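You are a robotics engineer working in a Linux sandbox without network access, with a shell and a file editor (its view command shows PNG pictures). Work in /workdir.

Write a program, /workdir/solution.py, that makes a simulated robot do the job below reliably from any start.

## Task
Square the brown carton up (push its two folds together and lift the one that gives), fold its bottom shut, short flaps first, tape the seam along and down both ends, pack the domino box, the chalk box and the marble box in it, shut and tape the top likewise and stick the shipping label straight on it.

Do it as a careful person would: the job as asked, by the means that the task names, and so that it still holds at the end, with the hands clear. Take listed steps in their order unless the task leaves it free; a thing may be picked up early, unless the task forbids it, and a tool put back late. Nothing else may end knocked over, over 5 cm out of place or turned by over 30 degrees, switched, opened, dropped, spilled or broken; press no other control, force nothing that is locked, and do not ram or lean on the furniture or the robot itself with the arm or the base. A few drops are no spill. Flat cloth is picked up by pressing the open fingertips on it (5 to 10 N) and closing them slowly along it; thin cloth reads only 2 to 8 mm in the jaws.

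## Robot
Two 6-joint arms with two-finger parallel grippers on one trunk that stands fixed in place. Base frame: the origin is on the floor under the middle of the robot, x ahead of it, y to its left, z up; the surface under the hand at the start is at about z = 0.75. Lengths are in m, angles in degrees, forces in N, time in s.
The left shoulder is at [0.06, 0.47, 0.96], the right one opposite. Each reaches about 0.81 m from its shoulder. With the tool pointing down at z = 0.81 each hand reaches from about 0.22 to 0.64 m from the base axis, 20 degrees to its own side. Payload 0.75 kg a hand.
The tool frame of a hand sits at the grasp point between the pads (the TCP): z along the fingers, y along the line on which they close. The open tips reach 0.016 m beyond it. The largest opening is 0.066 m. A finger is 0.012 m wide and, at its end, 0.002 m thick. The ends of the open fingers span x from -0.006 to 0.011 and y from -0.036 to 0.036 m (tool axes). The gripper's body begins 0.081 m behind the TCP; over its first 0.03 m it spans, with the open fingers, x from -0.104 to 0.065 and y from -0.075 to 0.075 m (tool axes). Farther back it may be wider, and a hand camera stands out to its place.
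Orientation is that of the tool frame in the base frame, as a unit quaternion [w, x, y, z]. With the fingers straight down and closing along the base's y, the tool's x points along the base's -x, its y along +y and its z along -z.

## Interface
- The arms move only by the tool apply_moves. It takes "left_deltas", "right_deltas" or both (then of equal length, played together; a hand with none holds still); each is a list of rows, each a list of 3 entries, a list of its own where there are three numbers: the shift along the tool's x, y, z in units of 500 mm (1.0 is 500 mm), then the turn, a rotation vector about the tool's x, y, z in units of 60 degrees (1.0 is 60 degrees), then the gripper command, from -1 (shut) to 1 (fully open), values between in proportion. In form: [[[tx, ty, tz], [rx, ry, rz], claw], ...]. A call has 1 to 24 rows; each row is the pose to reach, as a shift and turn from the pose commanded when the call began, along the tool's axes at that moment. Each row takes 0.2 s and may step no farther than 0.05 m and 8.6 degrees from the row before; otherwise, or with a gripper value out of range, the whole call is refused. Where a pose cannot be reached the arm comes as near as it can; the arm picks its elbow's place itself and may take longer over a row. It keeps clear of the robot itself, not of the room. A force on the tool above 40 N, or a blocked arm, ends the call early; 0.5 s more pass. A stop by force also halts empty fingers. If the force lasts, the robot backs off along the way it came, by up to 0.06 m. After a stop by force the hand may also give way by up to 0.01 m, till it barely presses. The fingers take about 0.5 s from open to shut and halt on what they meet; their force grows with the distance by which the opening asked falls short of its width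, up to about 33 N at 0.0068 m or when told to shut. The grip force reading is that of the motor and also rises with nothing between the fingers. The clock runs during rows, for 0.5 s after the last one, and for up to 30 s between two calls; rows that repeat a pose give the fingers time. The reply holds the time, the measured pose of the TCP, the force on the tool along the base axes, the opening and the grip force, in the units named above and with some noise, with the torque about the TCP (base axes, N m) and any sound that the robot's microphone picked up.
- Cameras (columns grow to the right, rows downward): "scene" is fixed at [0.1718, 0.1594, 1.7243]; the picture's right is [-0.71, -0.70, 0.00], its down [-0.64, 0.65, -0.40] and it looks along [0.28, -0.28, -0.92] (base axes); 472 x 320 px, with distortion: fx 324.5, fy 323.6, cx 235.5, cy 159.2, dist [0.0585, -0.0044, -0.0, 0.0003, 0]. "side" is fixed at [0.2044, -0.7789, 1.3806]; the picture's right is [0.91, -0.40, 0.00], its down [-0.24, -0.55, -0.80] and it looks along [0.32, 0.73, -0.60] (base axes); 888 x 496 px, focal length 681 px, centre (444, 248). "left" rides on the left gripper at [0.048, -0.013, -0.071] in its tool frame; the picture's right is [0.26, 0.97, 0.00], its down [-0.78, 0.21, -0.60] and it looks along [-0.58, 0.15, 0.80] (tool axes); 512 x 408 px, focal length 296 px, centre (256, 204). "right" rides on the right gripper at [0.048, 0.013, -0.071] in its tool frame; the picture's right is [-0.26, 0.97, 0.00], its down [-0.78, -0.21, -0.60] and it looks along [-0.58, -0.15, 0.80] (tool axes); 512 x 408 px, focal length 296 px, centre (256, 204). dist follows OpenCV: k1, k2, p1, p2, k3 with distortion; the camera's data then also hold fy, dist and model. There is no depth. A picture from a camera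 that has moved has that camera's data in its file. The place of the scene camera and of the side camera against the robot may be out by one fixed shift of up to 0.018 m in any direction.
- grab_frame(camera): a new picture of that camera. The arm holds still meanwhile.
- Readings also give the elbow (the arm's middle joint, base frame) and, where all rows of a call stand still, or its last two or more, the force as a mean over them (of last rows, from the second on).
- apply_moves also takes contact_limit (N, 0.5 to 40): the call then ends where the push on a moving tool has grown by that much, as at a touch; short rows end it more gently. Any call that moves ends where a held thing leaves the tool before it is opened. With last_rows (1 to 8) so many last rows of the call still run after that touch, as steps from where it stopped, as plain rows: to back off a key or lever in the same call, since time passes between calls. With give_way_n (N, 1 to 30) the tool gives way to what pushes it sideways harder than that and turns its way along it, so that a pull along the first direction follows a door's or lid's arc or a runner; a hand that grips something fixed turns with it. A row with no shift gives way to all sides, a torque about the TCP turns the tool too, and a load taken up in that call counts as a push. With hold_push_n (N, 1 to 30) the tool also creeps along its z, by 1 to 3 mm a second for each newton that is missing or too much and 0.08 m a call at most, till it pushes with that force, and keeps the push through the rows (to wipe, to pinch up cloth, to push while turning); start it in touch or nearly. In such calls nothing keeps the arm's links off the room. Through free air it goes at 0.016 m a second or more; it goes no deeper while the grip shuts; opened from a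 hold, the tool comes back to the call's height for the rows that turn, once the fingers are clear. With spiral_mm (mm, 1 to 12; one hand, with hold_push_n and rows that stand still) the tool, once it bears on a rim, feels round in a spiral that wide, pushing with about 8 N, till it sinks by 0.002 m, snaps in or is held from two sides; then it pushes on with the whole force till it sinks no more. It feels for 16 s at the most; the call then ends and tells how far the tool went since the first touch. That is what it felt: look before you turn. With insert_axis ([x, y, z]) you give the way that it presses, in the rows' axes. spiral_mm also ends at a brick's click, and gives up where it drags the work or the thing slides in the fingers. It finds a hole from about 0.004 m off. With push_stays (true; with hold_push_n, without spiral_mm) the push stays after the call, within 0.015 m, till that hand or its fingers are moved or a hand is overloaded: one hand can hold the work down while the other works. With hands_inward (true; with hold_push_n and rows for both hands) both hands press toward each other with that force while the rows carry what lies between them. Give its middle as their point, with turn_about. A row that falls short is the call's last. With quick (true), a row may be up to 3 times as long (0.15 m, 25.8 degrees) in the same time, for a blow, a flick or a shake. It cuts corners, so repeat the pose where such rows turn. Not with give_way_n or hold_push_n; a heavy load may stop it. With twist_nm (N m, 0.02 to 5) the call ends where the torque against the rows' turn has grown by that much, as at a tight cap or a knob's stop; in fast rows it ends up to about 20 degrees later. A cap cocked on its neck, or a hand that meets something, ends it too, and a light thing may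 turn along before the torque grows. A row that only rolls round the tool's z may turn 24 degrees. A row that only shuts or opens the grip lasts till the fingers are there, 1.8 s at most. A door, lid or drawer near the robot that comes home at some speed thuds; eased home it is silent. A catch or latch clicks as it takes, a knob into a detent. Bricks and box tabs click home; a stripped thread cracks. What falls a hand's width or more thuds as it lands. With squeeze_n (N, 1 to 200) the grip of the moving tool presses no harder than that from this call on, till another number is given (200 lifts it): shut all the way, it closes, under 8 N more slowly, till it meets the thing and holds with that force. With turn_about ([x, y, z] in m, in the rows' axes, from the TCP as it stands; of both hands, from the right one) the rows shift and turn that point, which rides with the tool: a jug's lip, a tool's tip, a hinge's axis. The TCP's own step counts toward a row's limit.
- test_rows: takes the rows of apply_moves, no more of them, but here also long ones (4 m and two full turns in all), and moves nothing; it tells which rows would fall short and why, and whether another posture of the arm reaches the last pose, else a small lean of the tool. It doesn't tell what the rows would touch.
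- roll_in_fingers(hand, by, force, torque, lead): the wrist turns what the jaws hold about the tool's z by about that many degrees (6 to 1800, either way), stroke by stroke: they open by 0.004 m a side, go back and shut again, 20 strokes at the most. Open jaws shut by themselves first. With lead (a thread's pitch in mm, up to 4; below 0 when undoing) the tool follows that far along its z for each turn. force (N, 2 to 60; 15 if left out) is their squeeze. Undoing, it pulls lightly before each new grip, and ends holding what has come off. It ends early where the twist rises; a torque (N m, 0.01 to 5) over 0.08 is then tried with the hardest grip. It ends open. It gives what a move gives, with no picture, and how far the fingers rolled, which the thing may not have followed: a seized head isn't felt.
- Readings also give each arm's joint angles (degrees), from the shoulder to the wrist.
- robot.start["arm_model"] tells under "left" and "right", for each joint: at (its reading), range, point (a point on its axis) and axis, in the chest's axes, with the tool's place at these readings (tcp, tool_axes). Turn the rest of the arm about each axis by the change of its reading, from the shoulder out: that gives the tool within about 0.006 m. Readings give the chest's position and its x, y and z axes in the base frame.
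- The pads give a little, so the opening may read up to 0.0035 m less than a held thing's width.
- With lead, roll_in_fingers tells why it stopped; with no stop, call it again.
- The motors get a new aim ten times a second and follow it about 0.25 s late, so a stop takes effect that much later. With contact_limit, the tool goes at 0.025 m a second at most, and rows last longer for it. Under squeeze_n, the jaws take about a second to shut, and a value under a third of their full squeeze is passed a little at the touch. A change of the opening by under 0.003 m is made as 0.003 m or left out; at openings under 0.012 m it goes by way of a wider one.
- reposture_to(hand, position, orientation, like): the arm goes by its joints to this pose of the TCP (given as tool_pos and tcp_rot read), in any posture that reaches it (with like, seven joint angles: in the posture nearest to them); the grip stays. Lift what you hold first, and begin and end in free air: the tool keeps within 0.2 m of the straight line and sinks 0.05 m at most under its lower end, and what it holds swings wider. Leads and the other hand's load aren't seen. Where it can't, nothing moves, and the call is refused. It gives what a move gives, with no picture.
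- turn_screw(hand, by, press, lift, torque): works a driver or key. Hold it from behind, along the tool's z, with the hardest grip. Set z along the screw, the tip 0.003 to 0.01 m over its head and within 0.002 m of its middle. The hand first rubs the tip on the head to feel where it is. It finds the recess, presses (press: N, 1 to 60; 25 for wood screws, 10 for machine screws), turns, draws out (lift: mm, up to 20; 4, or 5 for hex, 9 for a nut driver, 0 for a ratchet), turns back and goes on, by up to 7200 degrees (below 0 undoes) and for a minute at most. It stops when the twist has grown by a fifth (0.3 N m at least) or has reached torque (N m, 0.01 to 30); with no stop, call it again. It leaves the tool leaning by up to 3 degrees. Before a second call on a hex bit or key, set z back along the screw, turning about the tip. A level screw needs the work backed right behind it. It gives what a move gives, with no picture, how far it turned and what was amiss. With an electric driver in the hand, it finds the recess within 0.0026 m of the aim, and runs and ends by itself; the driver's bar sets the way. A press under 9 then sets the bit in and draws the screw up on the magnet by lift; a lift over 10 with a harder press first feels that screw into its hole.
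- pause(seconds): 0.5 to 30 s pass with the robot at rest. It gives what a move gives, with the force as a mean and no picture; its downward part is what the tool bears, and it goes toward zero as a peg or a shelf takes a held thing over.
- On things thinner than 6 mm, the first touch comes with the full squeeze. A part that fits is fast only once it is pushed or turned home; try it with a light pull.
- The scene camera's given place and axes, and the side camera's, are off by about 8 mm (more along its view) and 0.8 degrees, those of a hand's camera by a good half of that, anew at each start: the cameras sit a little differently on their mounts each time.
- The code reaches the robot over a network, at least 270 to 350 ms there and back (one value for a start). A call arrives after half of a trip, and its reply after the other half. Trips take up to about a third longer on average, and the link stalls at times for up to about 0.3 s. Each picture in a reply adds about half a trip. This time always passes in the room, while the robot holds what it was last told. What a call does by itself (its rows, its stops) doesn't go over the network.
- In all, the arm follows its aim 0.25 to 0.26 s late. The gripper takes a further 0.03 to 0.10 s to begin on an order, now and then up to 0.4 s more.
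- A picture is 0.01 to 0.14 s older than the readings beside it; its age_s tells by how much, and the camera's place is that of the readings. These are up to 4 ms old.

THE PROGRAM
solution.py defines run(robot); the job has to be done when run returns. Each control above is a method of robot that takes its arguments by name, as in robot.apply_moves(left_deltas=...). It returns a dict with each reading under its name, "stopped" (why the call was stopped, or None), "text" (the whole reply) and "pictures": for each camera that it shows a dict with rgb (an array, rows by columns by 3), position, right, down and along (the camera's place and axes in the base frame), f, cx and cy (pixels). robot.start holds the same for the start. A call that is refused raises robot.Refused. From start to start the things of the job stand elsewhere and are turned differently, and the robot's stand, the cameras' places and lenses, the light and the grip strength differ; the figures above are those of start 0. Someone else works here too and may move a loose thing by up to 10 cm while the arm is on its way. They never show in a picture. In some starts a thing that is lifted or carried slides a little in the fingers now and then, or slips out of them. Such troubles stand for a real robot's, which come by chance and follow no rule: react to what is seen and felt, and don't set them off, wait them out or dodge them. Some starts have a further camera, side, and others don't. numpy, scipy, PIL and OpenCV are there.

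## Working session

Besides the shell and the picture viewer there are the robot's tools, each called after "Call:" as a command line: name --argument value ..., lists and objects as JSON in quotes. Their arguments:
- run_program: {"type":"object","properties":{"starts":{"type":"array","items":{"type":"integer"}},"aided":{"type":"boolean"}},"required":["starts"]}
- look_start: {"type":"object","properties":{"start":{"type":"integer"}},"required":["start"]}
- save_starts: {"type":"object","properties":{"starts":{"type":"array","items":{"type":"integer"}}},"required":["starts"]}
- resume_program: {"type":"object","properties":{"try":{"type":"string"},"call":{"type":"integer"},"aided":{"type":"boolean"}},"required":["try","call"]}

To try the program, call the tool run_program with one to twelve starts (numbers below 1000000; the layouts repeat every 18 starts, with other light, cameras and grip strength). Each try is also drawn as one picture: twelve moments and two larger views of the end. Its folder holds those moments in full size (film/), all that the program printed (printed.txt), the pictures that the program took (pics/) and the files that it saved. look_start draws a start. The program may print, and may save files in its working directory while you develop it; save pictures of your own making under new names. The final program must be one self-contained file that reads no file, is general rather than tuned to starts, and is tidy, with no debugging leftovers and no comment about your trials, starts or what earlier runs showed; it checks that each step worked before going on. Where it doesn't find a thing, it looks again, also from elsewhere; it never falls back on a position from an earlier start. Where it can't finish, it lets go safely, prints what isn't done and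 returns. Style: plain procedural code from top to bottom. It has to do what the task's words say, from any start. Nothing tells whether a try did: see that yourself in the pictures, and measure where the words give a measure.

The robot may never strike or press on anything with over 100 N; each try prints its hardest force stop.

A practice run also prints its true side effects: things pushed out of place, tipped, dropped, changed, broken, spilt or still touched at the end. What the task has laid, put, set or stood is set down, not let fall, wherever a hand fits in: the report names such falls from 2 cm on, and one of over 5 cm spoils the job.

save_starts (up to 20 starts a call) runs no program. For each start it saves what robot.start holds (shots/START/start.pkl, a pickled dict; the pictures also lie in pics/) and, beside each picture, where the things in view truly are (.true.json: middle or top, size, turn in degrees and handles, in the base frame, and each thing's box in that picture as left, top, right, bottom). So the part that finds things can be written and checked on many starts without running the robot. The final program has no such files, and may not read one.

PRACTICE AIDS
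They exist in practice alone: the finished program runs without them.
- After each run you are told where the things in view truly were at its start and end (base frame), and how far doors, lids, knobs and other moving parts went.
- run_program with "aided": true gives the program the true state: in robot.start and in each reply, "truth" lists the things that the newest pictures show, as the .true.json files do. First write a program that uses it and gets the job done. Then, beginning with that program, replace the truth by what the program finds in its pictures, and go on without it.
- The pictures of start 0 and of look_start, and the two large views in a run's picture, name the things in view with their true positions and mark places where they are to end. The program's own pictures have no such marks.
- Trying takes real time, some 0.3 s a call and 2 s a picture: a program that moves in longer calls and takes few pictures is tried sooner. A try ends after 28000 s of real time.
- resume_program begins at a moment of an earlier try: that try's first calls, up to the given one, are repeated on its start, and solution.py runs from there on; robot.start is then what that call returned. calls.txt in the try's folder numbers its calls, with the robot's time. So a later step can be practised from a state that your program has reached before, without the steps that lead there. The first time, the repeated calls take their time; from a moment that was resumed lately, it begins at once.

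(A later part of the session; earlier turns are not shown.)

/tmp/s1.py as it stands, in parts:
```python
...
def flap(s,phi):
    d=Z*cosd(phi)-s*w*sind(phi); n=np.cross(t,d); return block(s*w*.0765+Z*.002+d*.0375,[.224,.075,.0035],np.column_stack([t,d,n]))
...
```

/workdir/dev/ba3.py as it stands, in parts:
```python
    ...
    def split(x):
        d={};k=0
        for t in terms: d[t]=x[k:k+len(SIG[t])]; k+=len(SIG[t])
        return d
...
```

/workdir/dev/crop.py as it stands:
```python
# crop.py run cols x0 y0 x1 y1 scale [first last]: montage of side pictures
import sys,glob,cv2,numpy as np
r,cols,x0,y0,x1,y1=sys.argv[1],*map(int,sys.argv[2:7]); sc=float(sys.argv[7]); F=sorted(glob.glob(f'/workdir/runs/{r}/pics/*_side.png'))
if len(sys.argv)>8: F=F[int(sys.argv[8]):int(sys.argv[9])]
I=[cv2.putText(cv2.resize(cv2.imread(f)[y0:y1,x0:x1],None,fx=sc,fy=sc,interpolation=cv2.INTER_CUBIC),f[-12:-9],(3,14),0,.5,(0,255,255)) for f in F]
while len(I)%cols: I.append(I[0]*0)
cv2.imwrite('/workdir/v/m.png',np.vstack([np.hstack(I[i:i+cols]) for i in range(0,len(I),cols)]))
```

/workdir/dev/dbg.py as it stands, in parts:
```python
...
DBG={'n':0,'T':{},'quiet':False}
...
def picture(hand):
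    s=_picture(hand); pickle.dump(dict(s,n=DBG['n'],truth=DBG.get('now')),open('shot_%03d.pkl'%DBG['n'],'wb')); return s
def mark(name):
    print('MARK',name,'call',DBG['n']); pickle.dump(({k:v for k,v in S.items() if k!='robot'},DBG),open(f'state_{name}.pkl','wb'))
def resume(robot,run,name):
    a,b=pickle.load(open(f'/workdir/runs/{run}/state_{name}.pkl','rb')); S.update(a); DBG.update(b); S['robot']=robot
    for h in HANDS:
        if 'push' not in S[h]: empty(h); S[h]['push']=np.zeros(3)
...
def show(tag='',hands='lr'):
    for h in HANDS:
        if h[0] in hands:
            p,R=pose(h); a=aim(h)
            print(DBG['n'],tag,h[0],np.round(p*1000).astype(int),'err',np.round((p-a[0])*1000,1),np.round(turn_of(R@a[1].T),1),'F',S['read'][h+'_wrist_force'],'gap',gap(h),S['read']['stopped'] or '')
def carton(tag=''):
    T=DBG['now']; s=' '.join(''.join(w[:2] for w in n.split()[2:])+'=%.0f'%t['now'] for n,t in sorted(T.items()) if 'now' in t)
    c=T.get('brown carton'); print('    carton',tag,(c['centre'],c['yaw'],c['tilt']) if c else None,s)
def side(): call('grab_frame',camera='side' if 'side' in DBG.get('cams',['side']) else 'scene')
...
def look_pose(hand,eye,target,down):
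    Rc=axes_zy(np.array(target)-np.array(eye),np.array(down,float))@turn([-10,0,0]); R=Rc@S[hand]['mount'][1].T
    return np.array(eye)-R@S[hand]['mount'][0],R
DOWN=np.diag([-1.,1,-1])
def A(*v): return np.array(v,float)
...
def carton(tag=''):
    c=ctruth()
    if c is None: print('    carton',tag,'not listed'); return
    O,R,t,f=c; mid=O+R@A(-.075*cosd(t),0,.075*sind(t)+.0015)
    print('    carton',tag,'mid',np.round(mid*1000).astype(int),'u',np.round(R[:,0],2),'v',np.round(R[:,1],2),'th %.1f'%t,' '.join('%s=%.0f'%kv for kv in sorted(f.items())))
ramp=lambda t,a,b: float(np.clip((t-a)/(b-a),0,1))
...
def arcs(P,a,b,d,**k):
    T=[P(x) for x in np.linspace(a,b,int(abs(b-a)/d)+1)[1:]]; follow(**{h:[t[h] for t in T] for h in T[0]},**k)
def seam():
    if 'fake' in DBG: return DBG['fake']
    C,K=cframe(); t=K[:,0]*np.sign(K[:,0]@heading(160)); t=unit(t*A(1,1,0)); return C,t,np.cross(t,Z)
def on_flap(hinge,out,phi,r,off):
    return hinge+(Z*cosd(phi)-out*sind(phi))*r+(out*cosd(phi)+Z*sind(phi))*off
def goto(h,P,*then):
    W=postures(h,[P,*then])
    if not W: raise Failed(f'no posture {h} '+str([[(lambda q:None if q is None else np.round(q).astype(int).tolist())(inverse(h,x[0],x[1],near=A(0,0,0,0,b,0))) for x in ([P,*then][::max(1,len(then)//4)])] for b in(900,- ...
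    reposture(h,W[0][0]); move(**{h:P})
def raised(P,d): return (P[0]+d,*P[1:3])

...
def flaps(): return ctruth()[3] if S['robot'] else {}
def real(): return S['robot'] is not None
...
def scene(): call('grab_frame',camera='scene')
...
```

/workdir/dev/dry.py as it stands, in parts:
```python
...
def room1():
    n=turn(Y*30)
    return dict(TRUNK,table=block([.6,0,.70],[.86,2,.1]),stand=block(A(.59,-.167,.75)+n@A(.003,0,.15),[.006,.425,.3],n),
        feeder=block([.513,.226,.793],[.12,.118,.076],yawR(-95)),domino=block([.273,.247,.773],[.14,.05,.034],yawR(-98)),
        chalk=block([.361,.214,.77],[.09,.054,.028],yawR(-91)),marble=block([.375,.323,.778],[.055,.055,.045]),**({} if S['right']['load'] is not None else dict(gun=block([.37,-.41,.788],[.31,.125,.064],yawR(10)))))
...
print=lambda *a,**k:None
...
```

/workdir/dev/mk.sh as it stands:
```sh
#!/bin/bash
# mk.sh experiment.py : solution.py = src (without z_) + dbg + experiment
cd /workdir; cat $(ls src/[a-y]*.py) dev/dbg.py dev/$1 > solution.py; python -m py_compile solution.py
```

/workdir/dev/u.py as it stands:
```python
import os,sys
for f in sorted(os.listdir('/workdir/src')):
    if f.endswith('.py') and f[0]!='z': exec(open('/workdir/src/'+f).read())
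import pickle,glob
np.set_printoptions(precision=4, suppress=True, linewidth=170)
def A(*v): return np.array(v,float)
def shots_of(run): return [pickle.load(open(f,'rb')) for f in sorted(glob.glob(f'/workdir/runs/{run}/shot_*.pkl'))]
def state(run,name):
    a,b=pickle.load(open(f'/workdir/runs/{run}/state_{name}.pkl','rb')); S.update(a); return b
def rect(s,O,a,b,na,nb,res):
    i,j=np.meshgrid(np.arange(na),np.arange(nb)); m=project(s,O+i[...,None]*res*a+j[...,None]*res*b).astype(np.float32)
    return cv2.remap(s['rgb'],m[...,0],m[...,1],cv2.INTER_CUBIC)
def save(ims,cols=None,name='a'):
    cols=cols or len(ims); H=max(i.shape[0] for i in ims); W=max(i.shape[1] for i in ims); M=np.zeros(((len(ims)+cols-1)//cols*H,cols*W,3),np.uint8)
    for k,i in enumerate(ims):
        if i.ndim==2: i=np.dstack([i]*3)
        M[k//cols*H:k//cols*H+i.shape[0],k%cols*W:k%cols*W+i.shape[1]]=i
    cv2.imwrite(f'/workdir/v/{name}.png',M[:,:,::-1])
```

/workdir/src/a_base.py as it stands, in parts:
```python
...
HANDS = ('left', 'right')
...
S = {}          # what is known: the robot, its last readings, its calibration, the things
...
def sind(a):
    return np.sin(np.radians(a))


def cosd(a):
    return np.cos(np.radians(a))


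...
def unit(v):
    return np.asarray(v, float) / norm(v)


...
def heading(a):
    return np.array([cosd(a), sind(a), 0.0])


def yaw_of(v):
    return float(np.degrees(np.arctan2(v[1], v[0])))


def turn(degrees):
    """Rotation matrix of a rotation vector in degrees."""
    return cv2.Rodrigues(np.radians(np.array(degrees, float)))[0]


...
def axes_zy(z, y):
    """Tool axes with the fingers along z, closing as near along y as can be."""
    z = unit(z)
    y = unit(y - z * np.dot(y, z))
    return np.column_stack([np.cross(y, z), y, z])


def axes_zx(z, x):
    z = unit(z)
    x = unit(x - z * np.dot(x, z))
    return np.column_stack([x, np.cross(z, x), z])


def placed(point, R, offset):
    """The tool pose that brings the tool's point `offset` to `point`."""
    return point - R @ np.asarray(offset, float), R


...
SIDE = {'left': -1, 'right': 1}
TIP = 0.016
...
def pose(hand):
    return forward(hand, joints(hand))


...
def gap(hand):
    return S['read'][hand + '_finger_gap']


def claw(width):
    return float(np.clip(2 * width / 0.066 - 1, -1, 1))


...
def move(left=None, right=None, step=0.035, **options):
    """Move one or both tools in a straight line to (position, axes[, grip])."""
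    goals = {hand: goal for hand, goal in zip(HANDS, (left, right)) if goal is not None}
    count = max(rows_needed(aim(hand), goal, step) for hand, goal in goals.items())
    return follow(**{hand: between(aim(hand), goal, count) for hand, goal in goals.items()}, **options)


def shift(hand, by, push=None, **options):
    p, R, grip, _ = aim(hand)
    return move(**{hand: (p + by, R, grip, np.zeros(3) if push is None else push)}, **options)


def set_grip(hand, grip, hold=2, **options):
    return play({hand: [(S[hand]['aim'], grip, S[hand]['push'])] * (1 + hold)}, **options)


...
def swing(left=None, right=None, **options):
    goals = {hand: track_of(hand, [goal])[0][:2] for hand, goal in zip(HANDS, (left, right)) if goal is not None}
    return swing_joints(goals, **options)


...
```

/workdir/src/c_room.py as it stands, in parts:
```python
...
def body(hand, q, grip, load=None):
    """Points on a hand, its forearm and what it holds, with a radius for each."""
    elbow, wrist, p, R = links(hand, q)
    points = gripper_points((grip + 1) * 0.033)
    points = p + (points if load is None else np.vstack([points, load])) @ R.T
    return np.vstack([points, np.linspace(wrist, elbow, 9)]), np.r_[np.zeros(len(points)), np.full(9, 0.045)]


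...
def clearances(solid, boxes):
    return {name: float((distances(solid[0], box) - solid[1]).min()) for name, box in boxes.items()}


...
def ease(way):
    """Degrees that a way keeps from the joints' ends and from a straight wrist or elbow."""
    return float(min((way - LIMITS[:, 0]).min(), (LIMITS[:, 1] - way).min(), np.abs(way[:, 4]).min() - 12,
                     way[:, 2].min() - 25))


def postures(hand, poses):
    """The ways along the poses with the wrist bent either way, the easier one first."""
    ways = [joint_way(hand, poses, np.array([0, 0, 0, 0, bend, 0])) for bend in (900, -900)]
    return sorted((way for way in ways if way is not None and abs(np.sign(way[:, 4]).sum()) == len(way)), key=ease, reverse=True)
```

```bash
cd /workdir
python dev/crop.py 057_start1 4 150 60 750 460 0.5; grep -n "" runs/057_start1/calls.txt | tail -5
python - <<'E'
import json,glob
T={}
for f in glob.glob('/workdir/shots/*/pics/*.true.json'):
    if '/shots/1/' in f or '/shots/7/' in f:
        for t in json.load(open(f))['things']:
            if t['name'] in('domino box','chalk box','marble box','shipping label','label feeder','black packing board'): T[f.split('/')[3],t['name']]=t
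for k in sorted(T): print(k,{a:b for a,b in T[k].items() if a not in('name','box')})
E
```

```text
204:204 385.6 s apply_moves
205:205 387.5 s apply_moves
206:206 389.0 s apply_moves
207:207 390.4 s apply_moves
208:208 390.8 s grab_frame
('1', 'black packing board') {'centre': [0.391, 0.272, 0.753], 'size': [0.24, 0.4, 0.006], 'yaw': -95.0, 'tilt': 0, 'foot_top_z': [0.75, 0.756]}
('1', 'chalk box') {'centre': [0.361, 0.214, 0.77], 'size': [0.09, 0.054, 0.028], 'yaw': -91.0, 'tilt': 0, 'foot_top_z': [0.756, 0.784]}
('1', 'domino box') {'centre': [0.273, 0.247, 0.773], 'size': [0.14, 0.05, 0.034], 'yaw': -98.0, 'tilt': 0, 'foot_top_z': [0.756, 0.79]}
('1', 'marble box') {'centre': [0.375, 0.323, 0.778], 'size': [0.055, 0.055, 0.045], 'yaw': -87.0, 'tilt': 0, 'foot_top_z': [0.756, 0.801]}
('1', 'shipping label') {'centre': [0.487, 0.228, 0.831], 'size': [0.076, 0.114, 0.0], 'yaw': -95.0, 'tilt': 0, 'foot_top_z': [0.83, 0.832]}
('7', 'black packing board') {'centre': [0.464, 0.19, 0.753], 'size': [0.24, 0.4, 0.006], 'yaw': -90.0, 'tilt': 0, 'foot_top_z': [0.75, 0.756]}
('7', 'chalk box') {'centre': [0.439, 0.13, 0.77], 'size': [0.09, 0.054, 0.028], 'yaw': -86.0, 'tilt': 0, 'foot_top_z': [0.756, 0.784]}
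('7', 'domino box') {'centre': [0.349, 0.155, 0.773], 'size': [0.14, 0.05, 0.034], 'yaw': -93.0, 'tilt': 0, 'foot_top_z': [0.756, 0.79]}
('7', 'label feeder') {'centre': [0.59, 0.155, 0.793], 'size': [0.12, 0.118, 0.075], 'yaw': -90.0, 'tilt': 0, 'foot_top_z': [0.756, 0.831]}
('7', 'marble box') {'centre': [0.444, 0.24, 0.778], 'size': [0.055, 0.055, 0.045], 'yaw': -82.0, 'tilt': 0, 'foot_top_z': [0.756, 0.801]}
('7', 'shipping label') {'centre': [0.564, 0.155, 0.831], 'size': [0.076, 0.114, 0.0], 'yaw': -90.0, 'tilt': 0, 'foot_top_z': [0.83, 0.832]}
```

View /workdir/v/m.png

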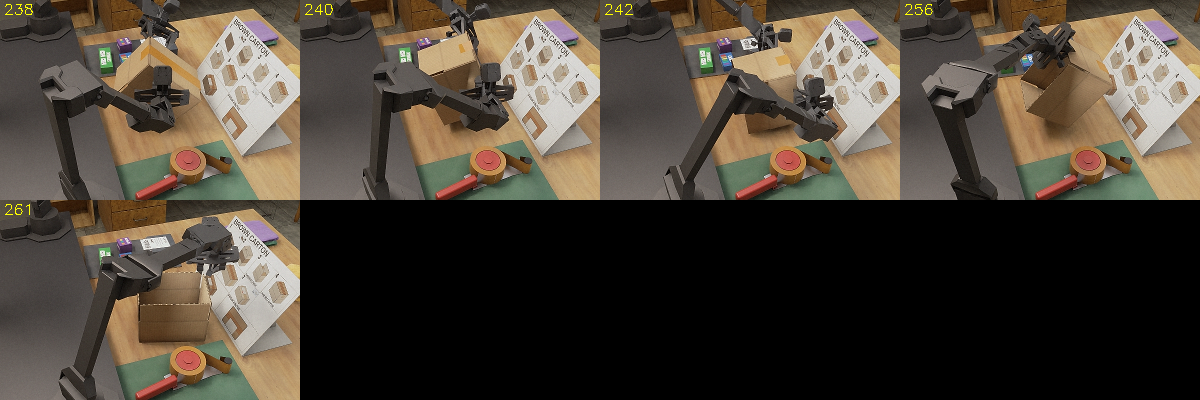

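```bash
cd /workdir
cat > dev/e41.py <<'E'
def run(robot):
    resume(robot,'057_start1','up'); C,t,w=seam()
    def flare(h,phi):
        out=-SIDE[h]*w; back=unit(out+t*(0.6 if h=='left' else 0.3)); R=axes_zx(-back*sind(48)-Z*cosd(48),-Z); s=0.022
        at=on_flap(C+out*0.0765+Z*0.0505+t*0.01,-out,phi,0.075,0.002)+Z*0.006*ramp(-phi,0,12)
        return (*placed(at,R,(0.008+0.3*s,0,TIP-s)),-1.0,(-Z*4+out*2*(1-ramp(phi,45,70)))*ramp(phi,-5,22))
    P=lambda phi:{h:flare(h,phi) for h in HANDS}
    shift('right',Z*0.05)
    for h in HANDS: goto(h,raised(flare(h,-10),Z*0.05),*[flare(h,k) for k in range(0,91,15)])
    move(**P(-10),step=0.012); carton()
    arcs(P,-10,40,5,hold=1); show('40'); carton(); side()
    arcs(P,40,85,5,hold=1); show('85'); carton(); side()
    arcs(lambda phi:{h:flare(h,phi)[:3] for h in HANDS},85,30,6); move(**{h:raised(flare(h,30),Z*0.07) for h in HANDS}); carton(); mark('flared')
    if real() and max(flaps().get('ft',-50),flaps().get('bat',-50))>-20: return
    C,t,w=seam()
    items=[(A(.273,.247,.79),-98,.034,0.030,0,0.007,0.005),(A(.361,.214,.784),-91,.028,0.033,0,0.041,0.0),(A(.375,.323,.801),-87,.045,-0.071,25,0.007,0)]
    M=A(.28,.06,.75); park=(A(.33,-.33,1.05),DOWN,1.0); swing(right=park)
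    for k,(top,yaw,H,u,lean,floor,off) in enumerate(items):
        R=axes_zx(-Z,-heading(yaw)); p=top+Z*(TIP-0.016); RM=axes_zx(-Z,-X)
        goto('left',(p+Z*0.07,R,1.0),(p,R),(M+Z*H,RM)); move(left=(p,R),step=0.015,hold=1); set_grip('left',-1,hold=6,squeeze_n=12); show('grip','l')
        shift('left',Z*0.05,step=0.02); move(left=(M+Z*(H+0.05),RM)); move(left=(M+Z*(H-0.001),RM),step=0.012,hold=1); set_grip('left',1.0); shift('left',Z*0.08); swing(left=(A(.3,.3,.98),DOWN))
        name=['domino box','chalk box','marble box'][k]
        it=DBG['now'].get(name); print(it and (it['centre'],it['yaw'])); c=A(*it['centre'][:2],.75) if it and real() else M
        R=axes_zx(-Z*cosd(lean)+X*sind(lean),-X); G=placed(c+Z*(H-0.012)+X*off,R,(0.002,0,TIP))
        T=turn(Z*(yaw_of(t)-180)); base=C-Z*0.0525; at=lambda u,z: placed(base+t*u+Z*(z+H-0.012),T@R,(0.002,0,TIP))
        goto('right',(G[0]+Z*0.15,R,1.0),G,at(u,0.2),at(u,floor)); move(right=G,step=0.02,hold=1); set_grip('right',-1,hold=6,squeeze_n=12); show('grip','r')
        shift('right',Z*0.19); u0=0.018 if lean==0 else -0.05; move(right=at(u0,0.19)); picture('right'); move(right=at(u0,0.075),step=0.015,hold=1); show('in','r'); carton()
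        move(right=at(u,0.07),step=0.005); move(right=at(u,floor-0.002),step=0.008,hold=1); show('down','r'); side()
        set_grip('right',claw(gap('right')+0.011) if real() else 1.0,hold=3); move(right=at((u+u0)/2,0.08),step=0.012); move(right=at(u0,0.2)); picture('right'); carton()
        it=DBG['now'].get(name)
        if it: print(name,np.round(A(t,w,Z)@(it['centre']-base)*1000),it['yaw'],it['tilt'])
        swing(right=park)
    scene(); mark('packed')
E
python dev/dry.py e41.py; dev/mk.sh e41.py
```

```text
FAILED line [20] no posture left [[[46, 4, 127, 0, 49, -52], [46, 15, 130, 0, 35, -52], [62, 36, 91, 0, 53, 62]], [[46, 4, 127, 0, 49, -52], [46, 15, 130, 0, 35, -52], [62, 36, 91, 0, 53, 62]]]
```

```bash
cd /workdir && sed -i "s/goto('left',(p+Z\*0.07,R,1.0),(p,R),(M+Z\*H,RM))/goto('left',(p+Z*0.07,R,1.0),*between((p,R),(M+Z*H,RM),5))/" dev/e41.py && python dev/dry.py e41.py; dev/mk.sh e41.py
```

```text
line 20 l:table=24 l:domino=9 l:chalk=19 [[46, 15, 130, 0, 35, -52]]
line 20 l:table=24 l:domino=-16 [[46, 15, 130, 0, 35, -52]]
line 21 l:domino=1 [[46, 7, 128, 0, 45, -52]]
line 21 l:table=17 [[62, 37, 91, 0, 53, 62]]
line 21 l:table=17 [[62, 37, 91, 0, 53, 62]]
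FAILED line [26] no posture right [[[67, 56, 22, 0, 102, 67], [67, 58, 47, 0, 75, 67], [44, 19, 78, 0, 83, 60], [44, 33, 94, 0, 52, 60]], [[67, 56, 22, 0, 102, 67], [67, 58, 47, 0, 75, 67], [44, 19, 78, 0, 83, 60], [44, 33, 94, 0, 52, 60]]]
```

```bash
cd /workdir && sed -i "s/M=A(.28,.06,.75)/M=A(.245,.04,.75)/" dev/e41.py && python dev/dry.py e41.py; dev/mk.sh e41.py
```

```text
line 20 l:table=24 l:domino=9 l:chalk=19 [[46, 15, 130, 0, 35, -52]]
line 20 l:table=24 l:domino=-16 [[46, 15, 130, 0, 35, -52]]
line 21 l:domino=1 [[46, 7, 128, 0, 45, -52]]
line 21 l:trunk plate=21 l:table=17 [[67, 37, 90, 0, 53, 67]]
line 21 l:trunk plate=21 l:table=17 [[67, 37, 90, 0, 53, 67]]
line 26 r:table=22 [[69, 50, 63, 0, 67, 69]]
line 26 r:table=22 [[69, 50, 63, 0, 67, 69]]
line 20 l:table=18 l:domino=21 l:chalk=7 [[40, 27, 110, 0, 44, -51]]
line 20 l:table=18 l:chalk=-12 [[40, 27, 110, 0, 44, -51]]
line 21 l:chalk=1 [[40, 20, 108, 0, 51, -51]]
line 21 l:trunk plate=15 l:table=11 [[67, 38, 90, 0, 52, 67]]
line 21 l:trunk plate=15 l:table=11 [[67, 38, 90, 0, 52, 67]]
line 26 r:trunk plate=20 r:table=16 [[70, 50, 64, 0, 66, 70]]
line 26 r:trunk plate=20 r:table=16 [[70, 50, 64, 0, 66, 70]]
line 20 l:marble=6 [[25, 18, 121, 0, 41, -62]]
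line 20 l:marble=-15 [[25, 18, 121, 0, 41, -62]]
line 21 l:marble=1 [[25, 11, 119, 0, 50, -62]]
line 26 r:trunk plate=1 [[79, 46, 73, -29, 59, 94]]
line 26 r:trunk plate=1 [[79, 46, 73, -29, 59, 94]]
ok
```

```bash
cd /workdir && sed -i "s/        R=axes_zx(-Z,-heading(yaw)); p=top/        M=A(.30,.03,.75) if lean else A(.255,.04,.75); R=axes_zx(-Z,-heading(yaw)); p=top/" dev/e41.py && python dev/dry.py e41.py | tail -3; dev/mk.sh e41.py
```

```text
line 26 r:trunk plate=23 [[73, 46, 72, -29, 57, 88]]
line 26 r:trunk plate=23 [[73, 46, 72, -29, 57, 88]]
ok
```

Call:
resume_program --try "057_start1" --call 208 --aided true

```text
start 1: the program ran to its end; ended at 566 s after 92 calls; force stops 0; side effects: none; picture: runs/058_start1/film.png
truly, at the start (base frame, m): domino box middle [0.273, 0.247, 0.773], turned -98.0 degrees; brown carton inside top [0.317, -0.008, 0.828], turned -90.0 degrees; chalk box middle [0.361, 0.214, 0.77], turned -91.0 degrees; marble box middle [0.375, 0.323, 0.778], turned -87.0 degrees; shipping label middle [0.487, 0.228, 0.831], turned -95.0 degrees; brown carton left wall middle [0.362, 0.027, 0.758], turned to 2.0 degrees (shut 90.0, open 0.0); brown carton front bottom flap middle [0.273, -0.009, 0.752], turned to 0.0 degrees (shut 90.0, open 0.0); brown carton left bottom flap middle [0.277, 0.027, 0.758], turned to 0.0 degrees (shut 90.0, open 0.0); brown carton back wall middle [0.363, -0.158, 0.761], turned to 178.0 degrees (shut 90.0, open 0.0); brown carton front top flap middle [0.451, -0.008, 0.752], turned to 0.0 degrees (shut 90.0, open 0.0); brown carton left top flap middle [0.447, 0.028, 0.758], turned to 0.0 degrees (shut 90.0, open 0.0); brown carton back bottom flap middle [0.274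, -0.158, 0.761], turned to 0.0 degrees (shut 90.0, open 0.0); brown carton back top flap middle [0.452, -0.157, 0.761], turned to 0.0 degrees (shut 90.0, open 0.0); black packing board middle [0.391, 0.272, 0.753], turned -95.0 degrees; brown carton right wall middle [0.363, -0.193, 0.754], turned to 2.0 degrees (shut 90.0, open 0.0); brown carton right bottom flap middle [0.278, -0.194, 0.754], turned to -0.0 degrees (shut 90.0, open 0.0)
truly, at the end (base frame, m): brown carton middle [0.432, -0.089, 0.802], turned -16.0 degrees; domino box middle [0.38, -0.149, 0.774], turned -15.0 degrees; brown carton inside top [0.411, -0.163, 0.758], turned -16.0 degrees; chalk box middle [0.384, -0.148, 0.805], turned -16.0 degrees; marble box middle [0.306, 0.048, 0.772], turned 1.0 degrees; shipping label middle [0.487, 0.228, 0.831], turned -95.0 degrees; brown carton back top flap middle [0.386, -0.264, 0.88], turned to -45.3 degrees (shut 90.0, open 0.0); brown carton left top flap middle [0.306, -0.133, 0.888], turned to 1.1 degrees (shut 90.0, open 0.0); black packing board middle [0.391, 0.272, 0.753], turned -95.0 degrees; brown carton back wall middle [0.393, -0.238, 0.803], turned to 91.3 degrees (shut 90.0, open 0.0); red tape gun middle [0.361, -0.38, 0.785], turned 11.0 degrees; brown carton right top flap middle [0.521, -0.193, 0.888], turned to -0.4 degrees (shut 90.0, open 0.0); label feeder middle [0.513, 0.226, 0.793], turned -95.0 degrees; green side board middle [0.359, -0.403, 0.753], turned -90.0 degrees; brown carton left wall middle [0.305, -0.133, 0.803], turned to 88.7 degrees (shut 90.0, open 0.0); brown carton back bottom flap middle [0.404, -0.201, 0.752], turned to 90.0 degrees (shut 90.0, open 0.0)
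truly, parts that move: brown carton left wall turns from 90 (shut) to 0 (open) degrees: 2 at the start, 2 to 88.8 on the way, 88.7 at the end; brown carton front bottom flap turns from 90 (shut) to 0 (open) degrees: 0 at the start, 0 to 89.9 on the way, 89.8 at the end; brown carton left bottom flap turns from 90 (shut) to 0 (open) degrees: 0 at the start, 0 to 89.9 on the way, 89.7 at the end; brown carton back wall turns from 90 (shut) to 0 (open) degrees: 178 at the start, 91.2 to 178 on the way, 91.3 at the end; brown carton front top flap turns from 90 (shut) to 0 (open) degrees: 0 at the start, -95.5 to 0.9 on the way, -49.9 at the end; brown carton left top flap turns from 90 (shut) to 0 (open) degrees: 0 at the start, 0 to 2.8 on the way, 1.1 at the end; brown carton back bottom flap turns from 90 (shut) to 0 (open) degrees: 0 at the start, 0 to 90.2 on the way, 90 at the end; brown carton back top flap turns from 90 (shut) to 0 (open) degrees: 0 at the start, -87.7 to 0.4 on the way, -45.3 at the end
 F [2.1, -1.6, 6.8] gap 0.0 
217 85 r [ 373 -294  871] err [2.7 0.7 2.7] [ 0.2 -0.5 -0.1] F [0.8, 2.3, 8.6] gap 0.0 
    carton  mid [ 413 -164  802] u [-0.96  0.27 -0.  ] v [-0. -0.  1.] th 88.7 babo=90 bat=-87 fbo=90 ft=-95 lt=1 rt=-0
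    carton  mid [ 413 -164  802] u [-0.96  0.27  0.  ] v [-0. -0.  1.] th 88.7 babo=90 bat=-45 fbo=90 ft=-50 lbo=90 lt=1 rt=-0
MARK flared call 220
225 grip l [274 247 789] err [ 0.6 -0.1 -0.6] [-0.  -0.1 -0.1] F [0.8, 0.0, 6.2] gap 0.0494 
([0.258, 0.044, 0.767], 1.0)
235 grip r [264  43 786] err [-0.9 -0.8 -2.5] [-0.2  0.2 -0.2] F [-3.9, -6.7, 3.2] gap 0.0496 
239 in r [ 397 -160  861] err [-0.4 -1.  -2. ] [-0.2  0.4  0.4] F [1.3, 1.0, 0.1] gap 0.0494 
    carton  mid [ 413 -164  802] u [-0.96  0.27 -0.  ] v [-0. -0.  1.] th 88.7 babo=90 bat=-45 fbo=90 ft=-50 lbo=90 lt=1 rbo=90 rt=-0
241 down r [ 385 -156  792] err [-1.1  0.4 -1.4] [-0.1  0.1  0.2] F [0.7, 0.7, 2.3] gap 0.0494 
    carton  mid [ 413 -163  802] u [-0.96  0.27  0.  ] v [0. 0. 1.] th 88.7 babo=90 bat=-45 fbo=90 ft=-50 lbo=90 lt=1 rt=-0
domino box [35.  5. 24.] -15.0 3
251 grip l [361 213 782] err [ 0.3 -0.5 -1.5] [-0.  -0.1 -0. ] F [5.3, -5.2, -0.3] gap 0.0538 
([0.258, 0.043, 0.764], 0.0)
261 grip r [259  43 780] err [-1.3  0.5 -1.6] [-0.2 -0.   0.1] F [0.6, 2.4, -0.8] gap 0.0538 
265 in r [ 398 -159  856] err [ 1.3  0.6 -1. ] [ 0.  -0.1  0.2] F [0.7, 1.6, 2.1] gap 0.0538 
    carton  mid [ 413 -163  803] u [-0.96  0.27  0.  ] v [0. 0. 1.] th 88.7 babo=90 bat=-45 fbo=90 ft=-50 lbo=90 lt=1 rbo=90 rt=-0
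267 down r [ 382 -153  820] err [-0.4  2.3 -0.6] [ 0.3 -0.1  0.2] F [0.4, 0.0, 3.2] gap 0.0538 
    carton  mid [ 413 -163  803] u [-0.96  0.27  0.  ] v [0. 0. 1.] th 88.7 babo=90 bat=-45 fbo=90 ft=-50 lbo=90 lt=1 rbo=90 rt=-0
chalk box [32.  7. 55.] -16.0 3
277 grip l [376 322 802] err [ 1.1 -0.5  0.7] [-0.1 -0.2 -0. ] F [-1.8, 1.1, 4.1] gap 0.0543 
([0.303, 0.033, 0.772], 1.0)
287 grip r [300  36 810] err [ 1.8  2.8 11.8] [ 0.7 -0.8  0.6] F [-2.1, -3.2, 17.3] gap 0.042 
291 in r [ 457 -175  874] err [1.4 1.  1. ] [ 0.2  0.3 -0.3] F [1.5, 1.1, 3.1] gap 0.0008 
    carton  mid [ 413 -163  803] u [-0.96  0.27  0.  ] v [0. 0. 1.] th 88.7 babo=90 bat=-45 fbo=90 ft=-50 lbo=90 lt=1 rbo=90 rt=-0
293 down r [ 477 -181  803] err [ 1.   0.8 -0.5] [ 0.  -0.  -0.2] F [0.2, 1.4, 2.6] gap 0.0008 
    carton  mid [ 413 -163  802] u [-0.96  0.27 -0.  ] v [0. 0. 1.] th 88.7 babo=90 bat=-45 fbo=90 ft=-50 lt=1 rbo=90 rt=-0
marble box [160. 175.  22.] 1.0 0
MARK packed call 300
```

```bash
cd /workdir
ls runs/058_start1/pics/*.png; python dev/mont.py v/m.png 3 0.8 $(ls runs/058_start1/pics/*_right.png | head -4) runs/058_start1/pics/*scene.png; cat dev/mont.py; head -12 runs/058_start1/printed.txt
```

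```text
runs/058_start1/pics/262_side.png
runs/058_start1/pics/271_side.png
runs/058_start1/pics/273_side.png
runs/058_start1/pics/295_right.png
runs/058_start1/pics/299_side.png
runs/058_start1/pics/304_right.png
runs/058_start1/pics/323_right.png
runs/058_start1/pics/327_side.png
runs/058_start1/pics/331_right.png
runs/058_start1/pics/351_right.png
runs/058_start1/pics/355_side.png
runs/058_start1/pics/359_right.png
runs/058_start1/pics/361_scene.png
(652, 1230, 3)
import sys,cv2,numpy as np,glob,os
# usage: mont.py out cols scale files...
out,cols,sc=sys.argv[1],int(sys.argv[2]),float(sys.argv[3])
ims=[]
for f in sys.argv[4:]:
    im=cv2.imread(f); im=cv2.resize(im,None,fx=sc,fy=sc,interpolation=cv2.INTER_CUBIC if sc>1 else cv2.INTER_AREA)
    cv2.putText(im,os.path.basename(f)[:-4],(3,14),0,0.5,(0,255,255),1); ims.append(im)
H=max(i.shape[0] for i in ims); W=max(i.shape[1] for i in ims)
rows=(len(ims)+cols-1)//cols
M=np.zeros((rows*H,cols*W,3),np.uint8)
for k,i in enumerate(ims): M[k//cols*H:k//cols*H+i.shape[0],k%cols*W:k%cols*W+i.shape[1]]=i
cv2.imwrite(out,M); print(M.shape)
    carton  mid [ 413 -164  803] u [-0.96  0.27 -0.  ] v [-0. -0.  1.] th 88.7 babo=90 bat=0 fbo=90 ft=1 lbo=90 lt=1 rbo=90 rt=-0
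215 40 l [438 -59 925] err [-3.  -2.6  6.9] [-0.4 -0.3 -0.4] F [4.8, -9.5, 3.3] gap 0.0 
215 40 r [ 377 -266  921] err [-0.6  2.   2.4] [ 0.2 -0.6  0.6] F [2.9, 4.3, 5.0] gap 0.0 
    carton  mid [ 412 -163  802] u [-0.96  0.27  0.  ] v [-0. -0.  1.] th 88.7 babo=90 bat=-33 fbo=90 ft=-34 lbo=90 lt=1 rt=-0
217 85 l [447 -29 864] err [-1.3  0.5 -3.9] [0.5 0.4 0.1] F [2.1, -1.6, 6.8] gap 0.0 
217 85 r [ 373 -294  871] err [2.7 0.7 2.7] [ 0.2 -0.5 -0.1] F [0.8, 2.3, 8.6] gap 0.0 
    carton  mid [ 413 -164  802] u [-0.96  0.27 -0.  ] v [-0. -0.  1.] th 88.7 babo=90 bat=-87 fbo=90 ft=-95 lt=1 rt=-0
    carton  mid [ 413 -164  802] u [-0.96  0.27  0.  ] v [-0. -0.  1.] th 88.7 babo=90 bat=-45 fbo=90 ft=-50 lbo=90 lt=1 rt=-0
MARK flared call 220
225 grip l [274 247 789] err [ 0.6 -0.1 -0.6] [-0.  -0.1 -0.1] F [0.8, 0.0, 6.2] gap 0.0494 
([0.258, 0.044, 0.767], 1.0)
235 grip r [264  43 786] err [-0.9 -0.8 -2.5] [-0.2  0.2 -0.2] F [-3.9, -6.7, 3.2] gap 0.0496 
```

View /workdir/v/m.png

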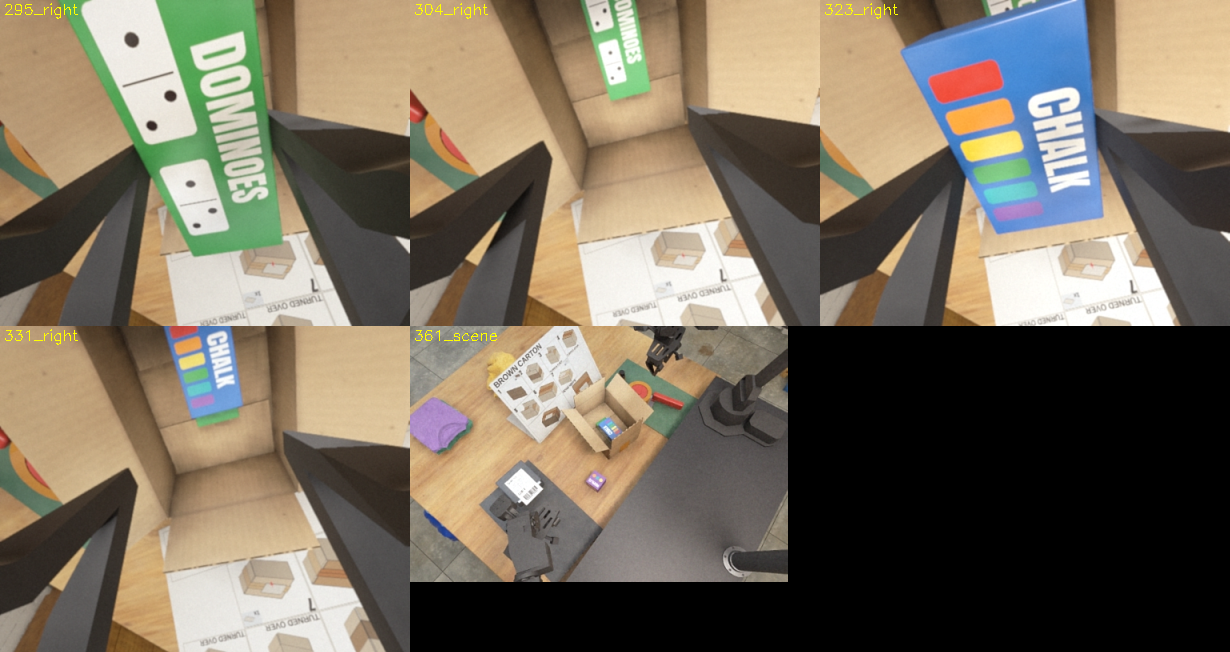

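```bash
cd /workdir && cat > dev/e42.py <<'E'
def run(robot):
    resume(robot,'058_start1','packed'); C,t,w=seam()
    L=A(.487,.228,.831); f=heading(-5); s=np.cross(Z,f)
    def grip(d,up,pitch,g,flip=1):
        R=axes_zy(f*cosd(pitch)-Z*sind(pitch),-Z*flip); return (*placed(L+f*(-0.057+d)+Z*up,R,(0.002,0,TIP)),g)
    goto('left',look_pose('left',L-f*0.12+Z*0.07+s*0.1,L-f*0.04,-Z)); picture('left')
    goto('left',look_pose('left',L-f*0.02+Z*0.17,L-f*0.0,f)); picture('left')
    print([[ease(x) for x in postures('left',[grip(-0.04,0,p,0,fl),grip(0.015,0,p,0,fl)])] for p in(0,10,20) for fl in(1,-1)])
    print([[x[-1].round() for x in postures('left',[grip(-0.04,0,p,0,fl),grip(0.015,0,p,0,fl)])] for p in(10,) for fl in(1,-1)])
    for fl in (1,-1):
      for p in (0,10,20,30):
        W=postures('left',[grip(0.015,0,p,0,fl)])
        if W: __import__('builtins').print(fl,p,W[0][0].round(),{k:round(v*1000) for k,v in clearances(body('left',W[0][0],0.0),room1()).items() if v<0.04}) if not real() else 0
E
python dev/dry.py e42.py -v; dev/mk.sh e42.py
```

```text
line 6 l:table=-8 l:feeder=21 l:domino=25 l:marble=1 [[5, 39, 139, 129, 86, -13]]
line 7  [[27, 46, 47, 7, 104, 7]]
1 0 [  52.   45.  131. -133.   87.  -93.] {'trunk plate': 5, 'table': 6, 'feeder': 9, 'domino': 0, 'chalk': -7, 'marble': 5}
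1 10 [  51.   37.  133. -132.   73.  -97.] {'trunk plate': 19, 'table': 23, 'feeder': 12, 'domino': 22, 'chalk': -6, 'marble': 23}
1 20 [  50.   29.  134. -129.   59. -104.] {'feeder': 15, 'domino': 18, 'chalk': 9, 'marble': 32}
1 30 [ 48.  23. 132.  58. -44.  66.] {'feeder': 16, 'domino': 35, 'chalk': 30, 'marble': 38}
-1 0 [  52.   45.  130. -132.   87.   86.] {'trunk plate': 5, 'table': 6, 'feeder': 9, 'domino': 0, 'chalk': -7, 'marble': 0}
-1 10 [  52.   37.  133. -131.   73.   82.] {'trunk plate': 19, 'table': 23, 'feeder': 12, 'domino': 23, 'chalk': -5, 'marble': 16}
-1 20 [  51.   30.  133. -128.   59.   76.] {'feeder': 15, 'domino': 18, 'chalk': 9, 'marble': 31}
-1 30 [  48.   23.  132. -121.   44.   66.] {'feeder': 16, 'domino': 35, 'chalk': 30}
ok
```

```bash
cd /workdir && cat > dev/e42.py <<'E'
def run(robot):
    resume(robot,'058_start1','packed'); C,t,w=seam()
    L=A(.487,.228,.831); f=heading(-5); s=np.cross(Z,f)
    goto('left',look_pose('left',L-f*0.02+Z*0.15,L-f*0.0,f)); picture('left')
    goto('left',look_pose('left',L-f*0.14+Z*0.075,L-f*0.03,Z)); picture('left')
    def grip(d,up,pitch,g):
        R=axes_zy(f*cosd(pitch)-Z*sind(pitch),Z); return (*placed(L+f*(-0.057+d)+Z*up,R,(0.002,0,TIP)),g)
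    def lab(tag):
        print(tag,np.round(pose('left')[0]*1000),S['read']['left_wrist_force'],gap('left'),[{k:v for k,v in x.items() if k in('name','centre','yaw','tilt','size')} for n,x in DBG['now'].items() if 'label' in n and 'feeder' not in n])
    g=claw(0.035)
    goto('left',grip(-0.03,0.03,25,g),grip(0.012,0,25,g)); move(left=grip(-0.015,0.002,22,g),hold=1); picture('left'); move(left=grip(0.014,-0.003,22,g),step=0.008,hold=1); lab('at'); picture('left'); side()
    set_grip('left',-1,hold=4,squeeze_n=200); lab('shut'); picture('left'); mark('pinched')
    for k in range(3):
        move(left=grip(0.014-0.01*(k+1),0.015*(k+1),22,-1),step=0.005,hold=1); lab(k); picture('left'); side()
    move(left=grip(-0.06,0.08,22,-1),step=0.008,hold=1); lab('free'); picture('left'); side(); mark('peeled')
E
python dev/dry.py e42.py -v; dev/mk.sh e42.py
```

```text
line 4  [[27, 46, 51, 7, 100, 7]]
line 5  [[40, 13, 117, -35, 29, 49]]
line 11  [[56, 17, 140, -117, 52, 67]]
line 11 l:domino=9 [[55, 26, 138, -124, 58, 76]]
line 11 l:feeder=15 l:domino=12 l:chalk=11 [[50, 29, 133, -127, 56, 75]]
line 12 l:feeder=9 l:domino=17 l:chalk=11 [[50, 29, 133, -127, 56, 75]]
line 14 l:feeder=12 l:domino=18 l:chalk=15 [[52, 24, 135, -125, 55, 72]]
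line 14  [[53, 21, 137, -122, 55, 70]]
line 14  [[55, 17, 139, -119, 54, 67]]
line 15  [[63, 6, 144, -107, 55, 59]]
ok
```

Call:
resume_program --try "058_start1" --call 300 --aided true

```text
start 1: the program ran to its end; ended at 598 s after 27 calls; force stops 0; side effects: parcel label is still touched; picture: runs/059_start1/film.png
truly, at the start (base frame, m): domino box middle [0.273, 0.247, 0.773], turned -98.0 degrees; brown carton inside top [0.317, -0.008, 0.828], turned -90.0 degrees; chalk box middle [0.361, 0.214, 0.77], turned -91.0 degrees; marble box middle [0.375, 0.323, 0.778], turned -87.0 degrees; shipping label middle [0.487, 0.228, 0.831], turned -95.0 degrees; brown carton left wall middle [0.362, 0.027, 0.758], turned to 2.0 degrees (shut 90.0, open 0.0); brown carton front bottom flap middle [0.273, -0.009, 0.752], turned to 0.0 degrees (shut 90.0, open 0.0); brown carton left bottom flap middle [0.277, 0.027, 0.758], turned to 0.0 degrees (shut 90.0, open 0.0); brown carton back wall middle [0.363, -0.158, 0.761], turned to 178.0 degrees (shut 90.0, open 0.0); brown carton front top flap middle [0.451, -0.008, 0.752], turned to 0.0 degrees (shut 90.0, open 0.0); brown carton left top flap middle [0.447, 0.028, 0.758], turned to 0.0 degrees (shut 90.0, open 0.0); brown carton back bottom flap middle [0.274, -0.158, 0.761], turned to 0.0 degrees (shut 90.0, open 0.0); brown carton back top flap middle [0.452, -0.157, 0.761], turned to 0.0 degrees (shut 90.0, open 0.0); black packing board middle [0.391, 0.272, 0.753], turned -95.0 degrees; brown carton right wall middle [0.363, -0.193, 0.754], turned to 2.0 degrees (shut 90.0, open 0.0); brown carton right bottom flap middle [0.278, -0.194, 0.754], turned to -0.0 degrees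 (shut 90.0, open 0.0)
truly, at the end (base frame, m): brown carton middle [0.432, -0.089, 0.802], turned -16.0 degrees; domino box middle [0.38, -0.149, 0.774], turned -15.0 degrees; brown carton inside top [0.411, -0.163, 0.758], turned -16.0 degrees; chalk box middle [0.384, -0.148, 0.805], turned -16.0 degrees; marble box middle [0.306, 0.048, 0.772], turned 1.0 degrees; shipping label middle [0.404, 0.235, 0.888], turned -95.0 degrees; black packing board middle [0.391, 0.272, 0.753], turned -95.0 degrees; brown carton back top flap middle [0.386, -0.264, 0.88], turned to -45.3 degrees (shut 90.0, open 0.0); label feeder middle [0.514, 0.226, 0.793], turned -95.0 degrees; brown carton left top flap middle [0.306, -0.133, 0.888], turned to 1.1 degrees (shut 90.0, open 0.0); brown carton back wall middle [0.393, -0.238, 0.803], turned to 91.3 degrees (shut 90.0, open 0.0); red tape gun middle [0.361, -0.38, 0.785], turned 11.0 degrees; brown carton right top flap middle [0.521, -0.193, 0.888], turned to -0.4 degrees (shut 90.0, open 0.0); green side board middle [0.359, -0.403, 0.753], turned -90.0 degrees; brown carton left wall middle [0.305, -0.133, 0.803], turned to 88.7 degrees (shut 90.0, open 0.0); brown carton front top flap middle [0.44, -0.061, 0.878], turned to -49.9 degrees (shut 90.0, open 0.0)
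truly, parts that move: brown carton left wall turns from 90 (shut) to 0 (open) degrees: 2 at the start, 2 to 88.7 on the way, 88.7 at the end; brown carton front bottom flap turns from 90 (shut) to 0 (open) degrees: 0 at the start, 0 to 89.8 on the way, 89.8 at the end; brown carton left bottom flap turns from 90 (shut) to 0 (open) degrees: 0 at the start, 0 to 89.8 on the way, 89.7 at the end; brown carton back wall turns from 90 (shut) to 0 (open) degrees: 178 at the start, 91.3 to 178 on the way, 91.3 at the end; brown carton front top flap turns from 90 (shut) to 0 (open) degrees: 0 at the start, -95.5 to 0.9 on the way, -49.9 at the end; brown carton left top flap turns from 90 (shut) to 0 (open) degrees: 0 at the start, 0 to 1.1 on the way, 1.1 at the end; brown carton back bottom flap turns from 90 (shut) to 0 (open) degrees: 0 at the start, 0 to 90.1 on the way, 90 at the end; brown carton back top flap turns from 90 (shut) to 0 (open) degrees: 0 at the start, -87.7 to 0.3 on the way, -45.3 at the end
at [430. 230. 834.] [-3.3, 3.0, 3.2] 0.0367 [{'name': 'shipping label', 'centre': [0.487, 0.228, 0.831], 'size': [0.076, 0.114, 0.0], 'yaw': -95.0, 'tilt': 0}]
shut [431. 230. 837.] [-6.6, 2.9, 11.2] 0.002 [{'name': 'shipping label', 'centre': [0.488, 0.228, 0.834], 'size': [0.076, 0.114, 0.0], 'yaw': -95.0, 'tilt': 0}]
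MARK pinched call 315
0 [421. 231. 854.] [3.6, -3.7, -5.8] 0.0 [{'name': 'shipping label', 'centre': [0.477, 0.229, 0.843], 'size': [0.076, 0.114, 0.0], 'yaw': -95.0, 'tilt': 12}]
1 [411. 232. 868.] [3.2, -3.6, -5.6] 0.0 [{'name': 'shipping label', 'centre': [0.465, 0.231, 0.85], 'size': [0.076, 0.114, 0.0], 'yaw': -94.0, 'tilt': 21}]
2 [401. 233. 882.] [2.7, -3.8, -5.1] 0.0 [{'name': 'shipping label', 'centre': [0.451, 0.232, 0.857], 'size': [0.076, 0.114, 0.0], 'yaw': -95.0, 'tilt': 30}]
free [356. 236. 917.] [3.9, -4.7, -4.4] 0.0 [{'name': 'shipping label', 'centre': [0.404, 0.235, 0.888], 'size': [0.076, 0.114, 0.0], 'yaw': -95.0, 'tilt': 36}]
MARK peeled call 327
```

```bash
cd /workdir && python dev/mont.py v/m.png 3 0.8 $(ls runs/059_start1/pics/*_left.png); cp v/m.png v/m1.png; python dev/crop.py 059_start1 3 230 40 530 240 1.4; head -5 runs/059_start1/printed.txt
```

```text
(978, 1230, 3)
at [430. 230. 834.] [-3.3, 3.0, 3.2] 0.0367 [{'name': 'shipping label', 'centre': [0.487, 0.228, 0.831], 'size': [0.076, 0.114, 0.0], 'yaw': -95.0, 'tilt': 0}]
shut [431. 230. 837.] [-6.6, 2.9, 11.2] 0.002 [{'name': 'shipping label', 'centre': [0.488, 0.228, 0.834], 'size': [0.076, 0.114, 0.0], 'yaw': -95.0, 'tilt': 0}]
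MARK pinched call 315
0 [421. 231. 854.] [3.6, -3.7, -5.8] 0.0 [{'name': 'shipping label', 'centre': [0.477, 0.229, 0.843], 'size': [0.076, 0.114, 0.0], 'yaw': -95.0, 'tilt': 12}]
1 [411. 232. 868.] [3.2, -3.6, -5.6] 0.0 [{'name': 'shipping label', 'centre': [0.465, 0.231, 0.85], 'size': [0.076, 0.114, 0.0], 'yaw': -94.0, 'tilt': 21}]
```

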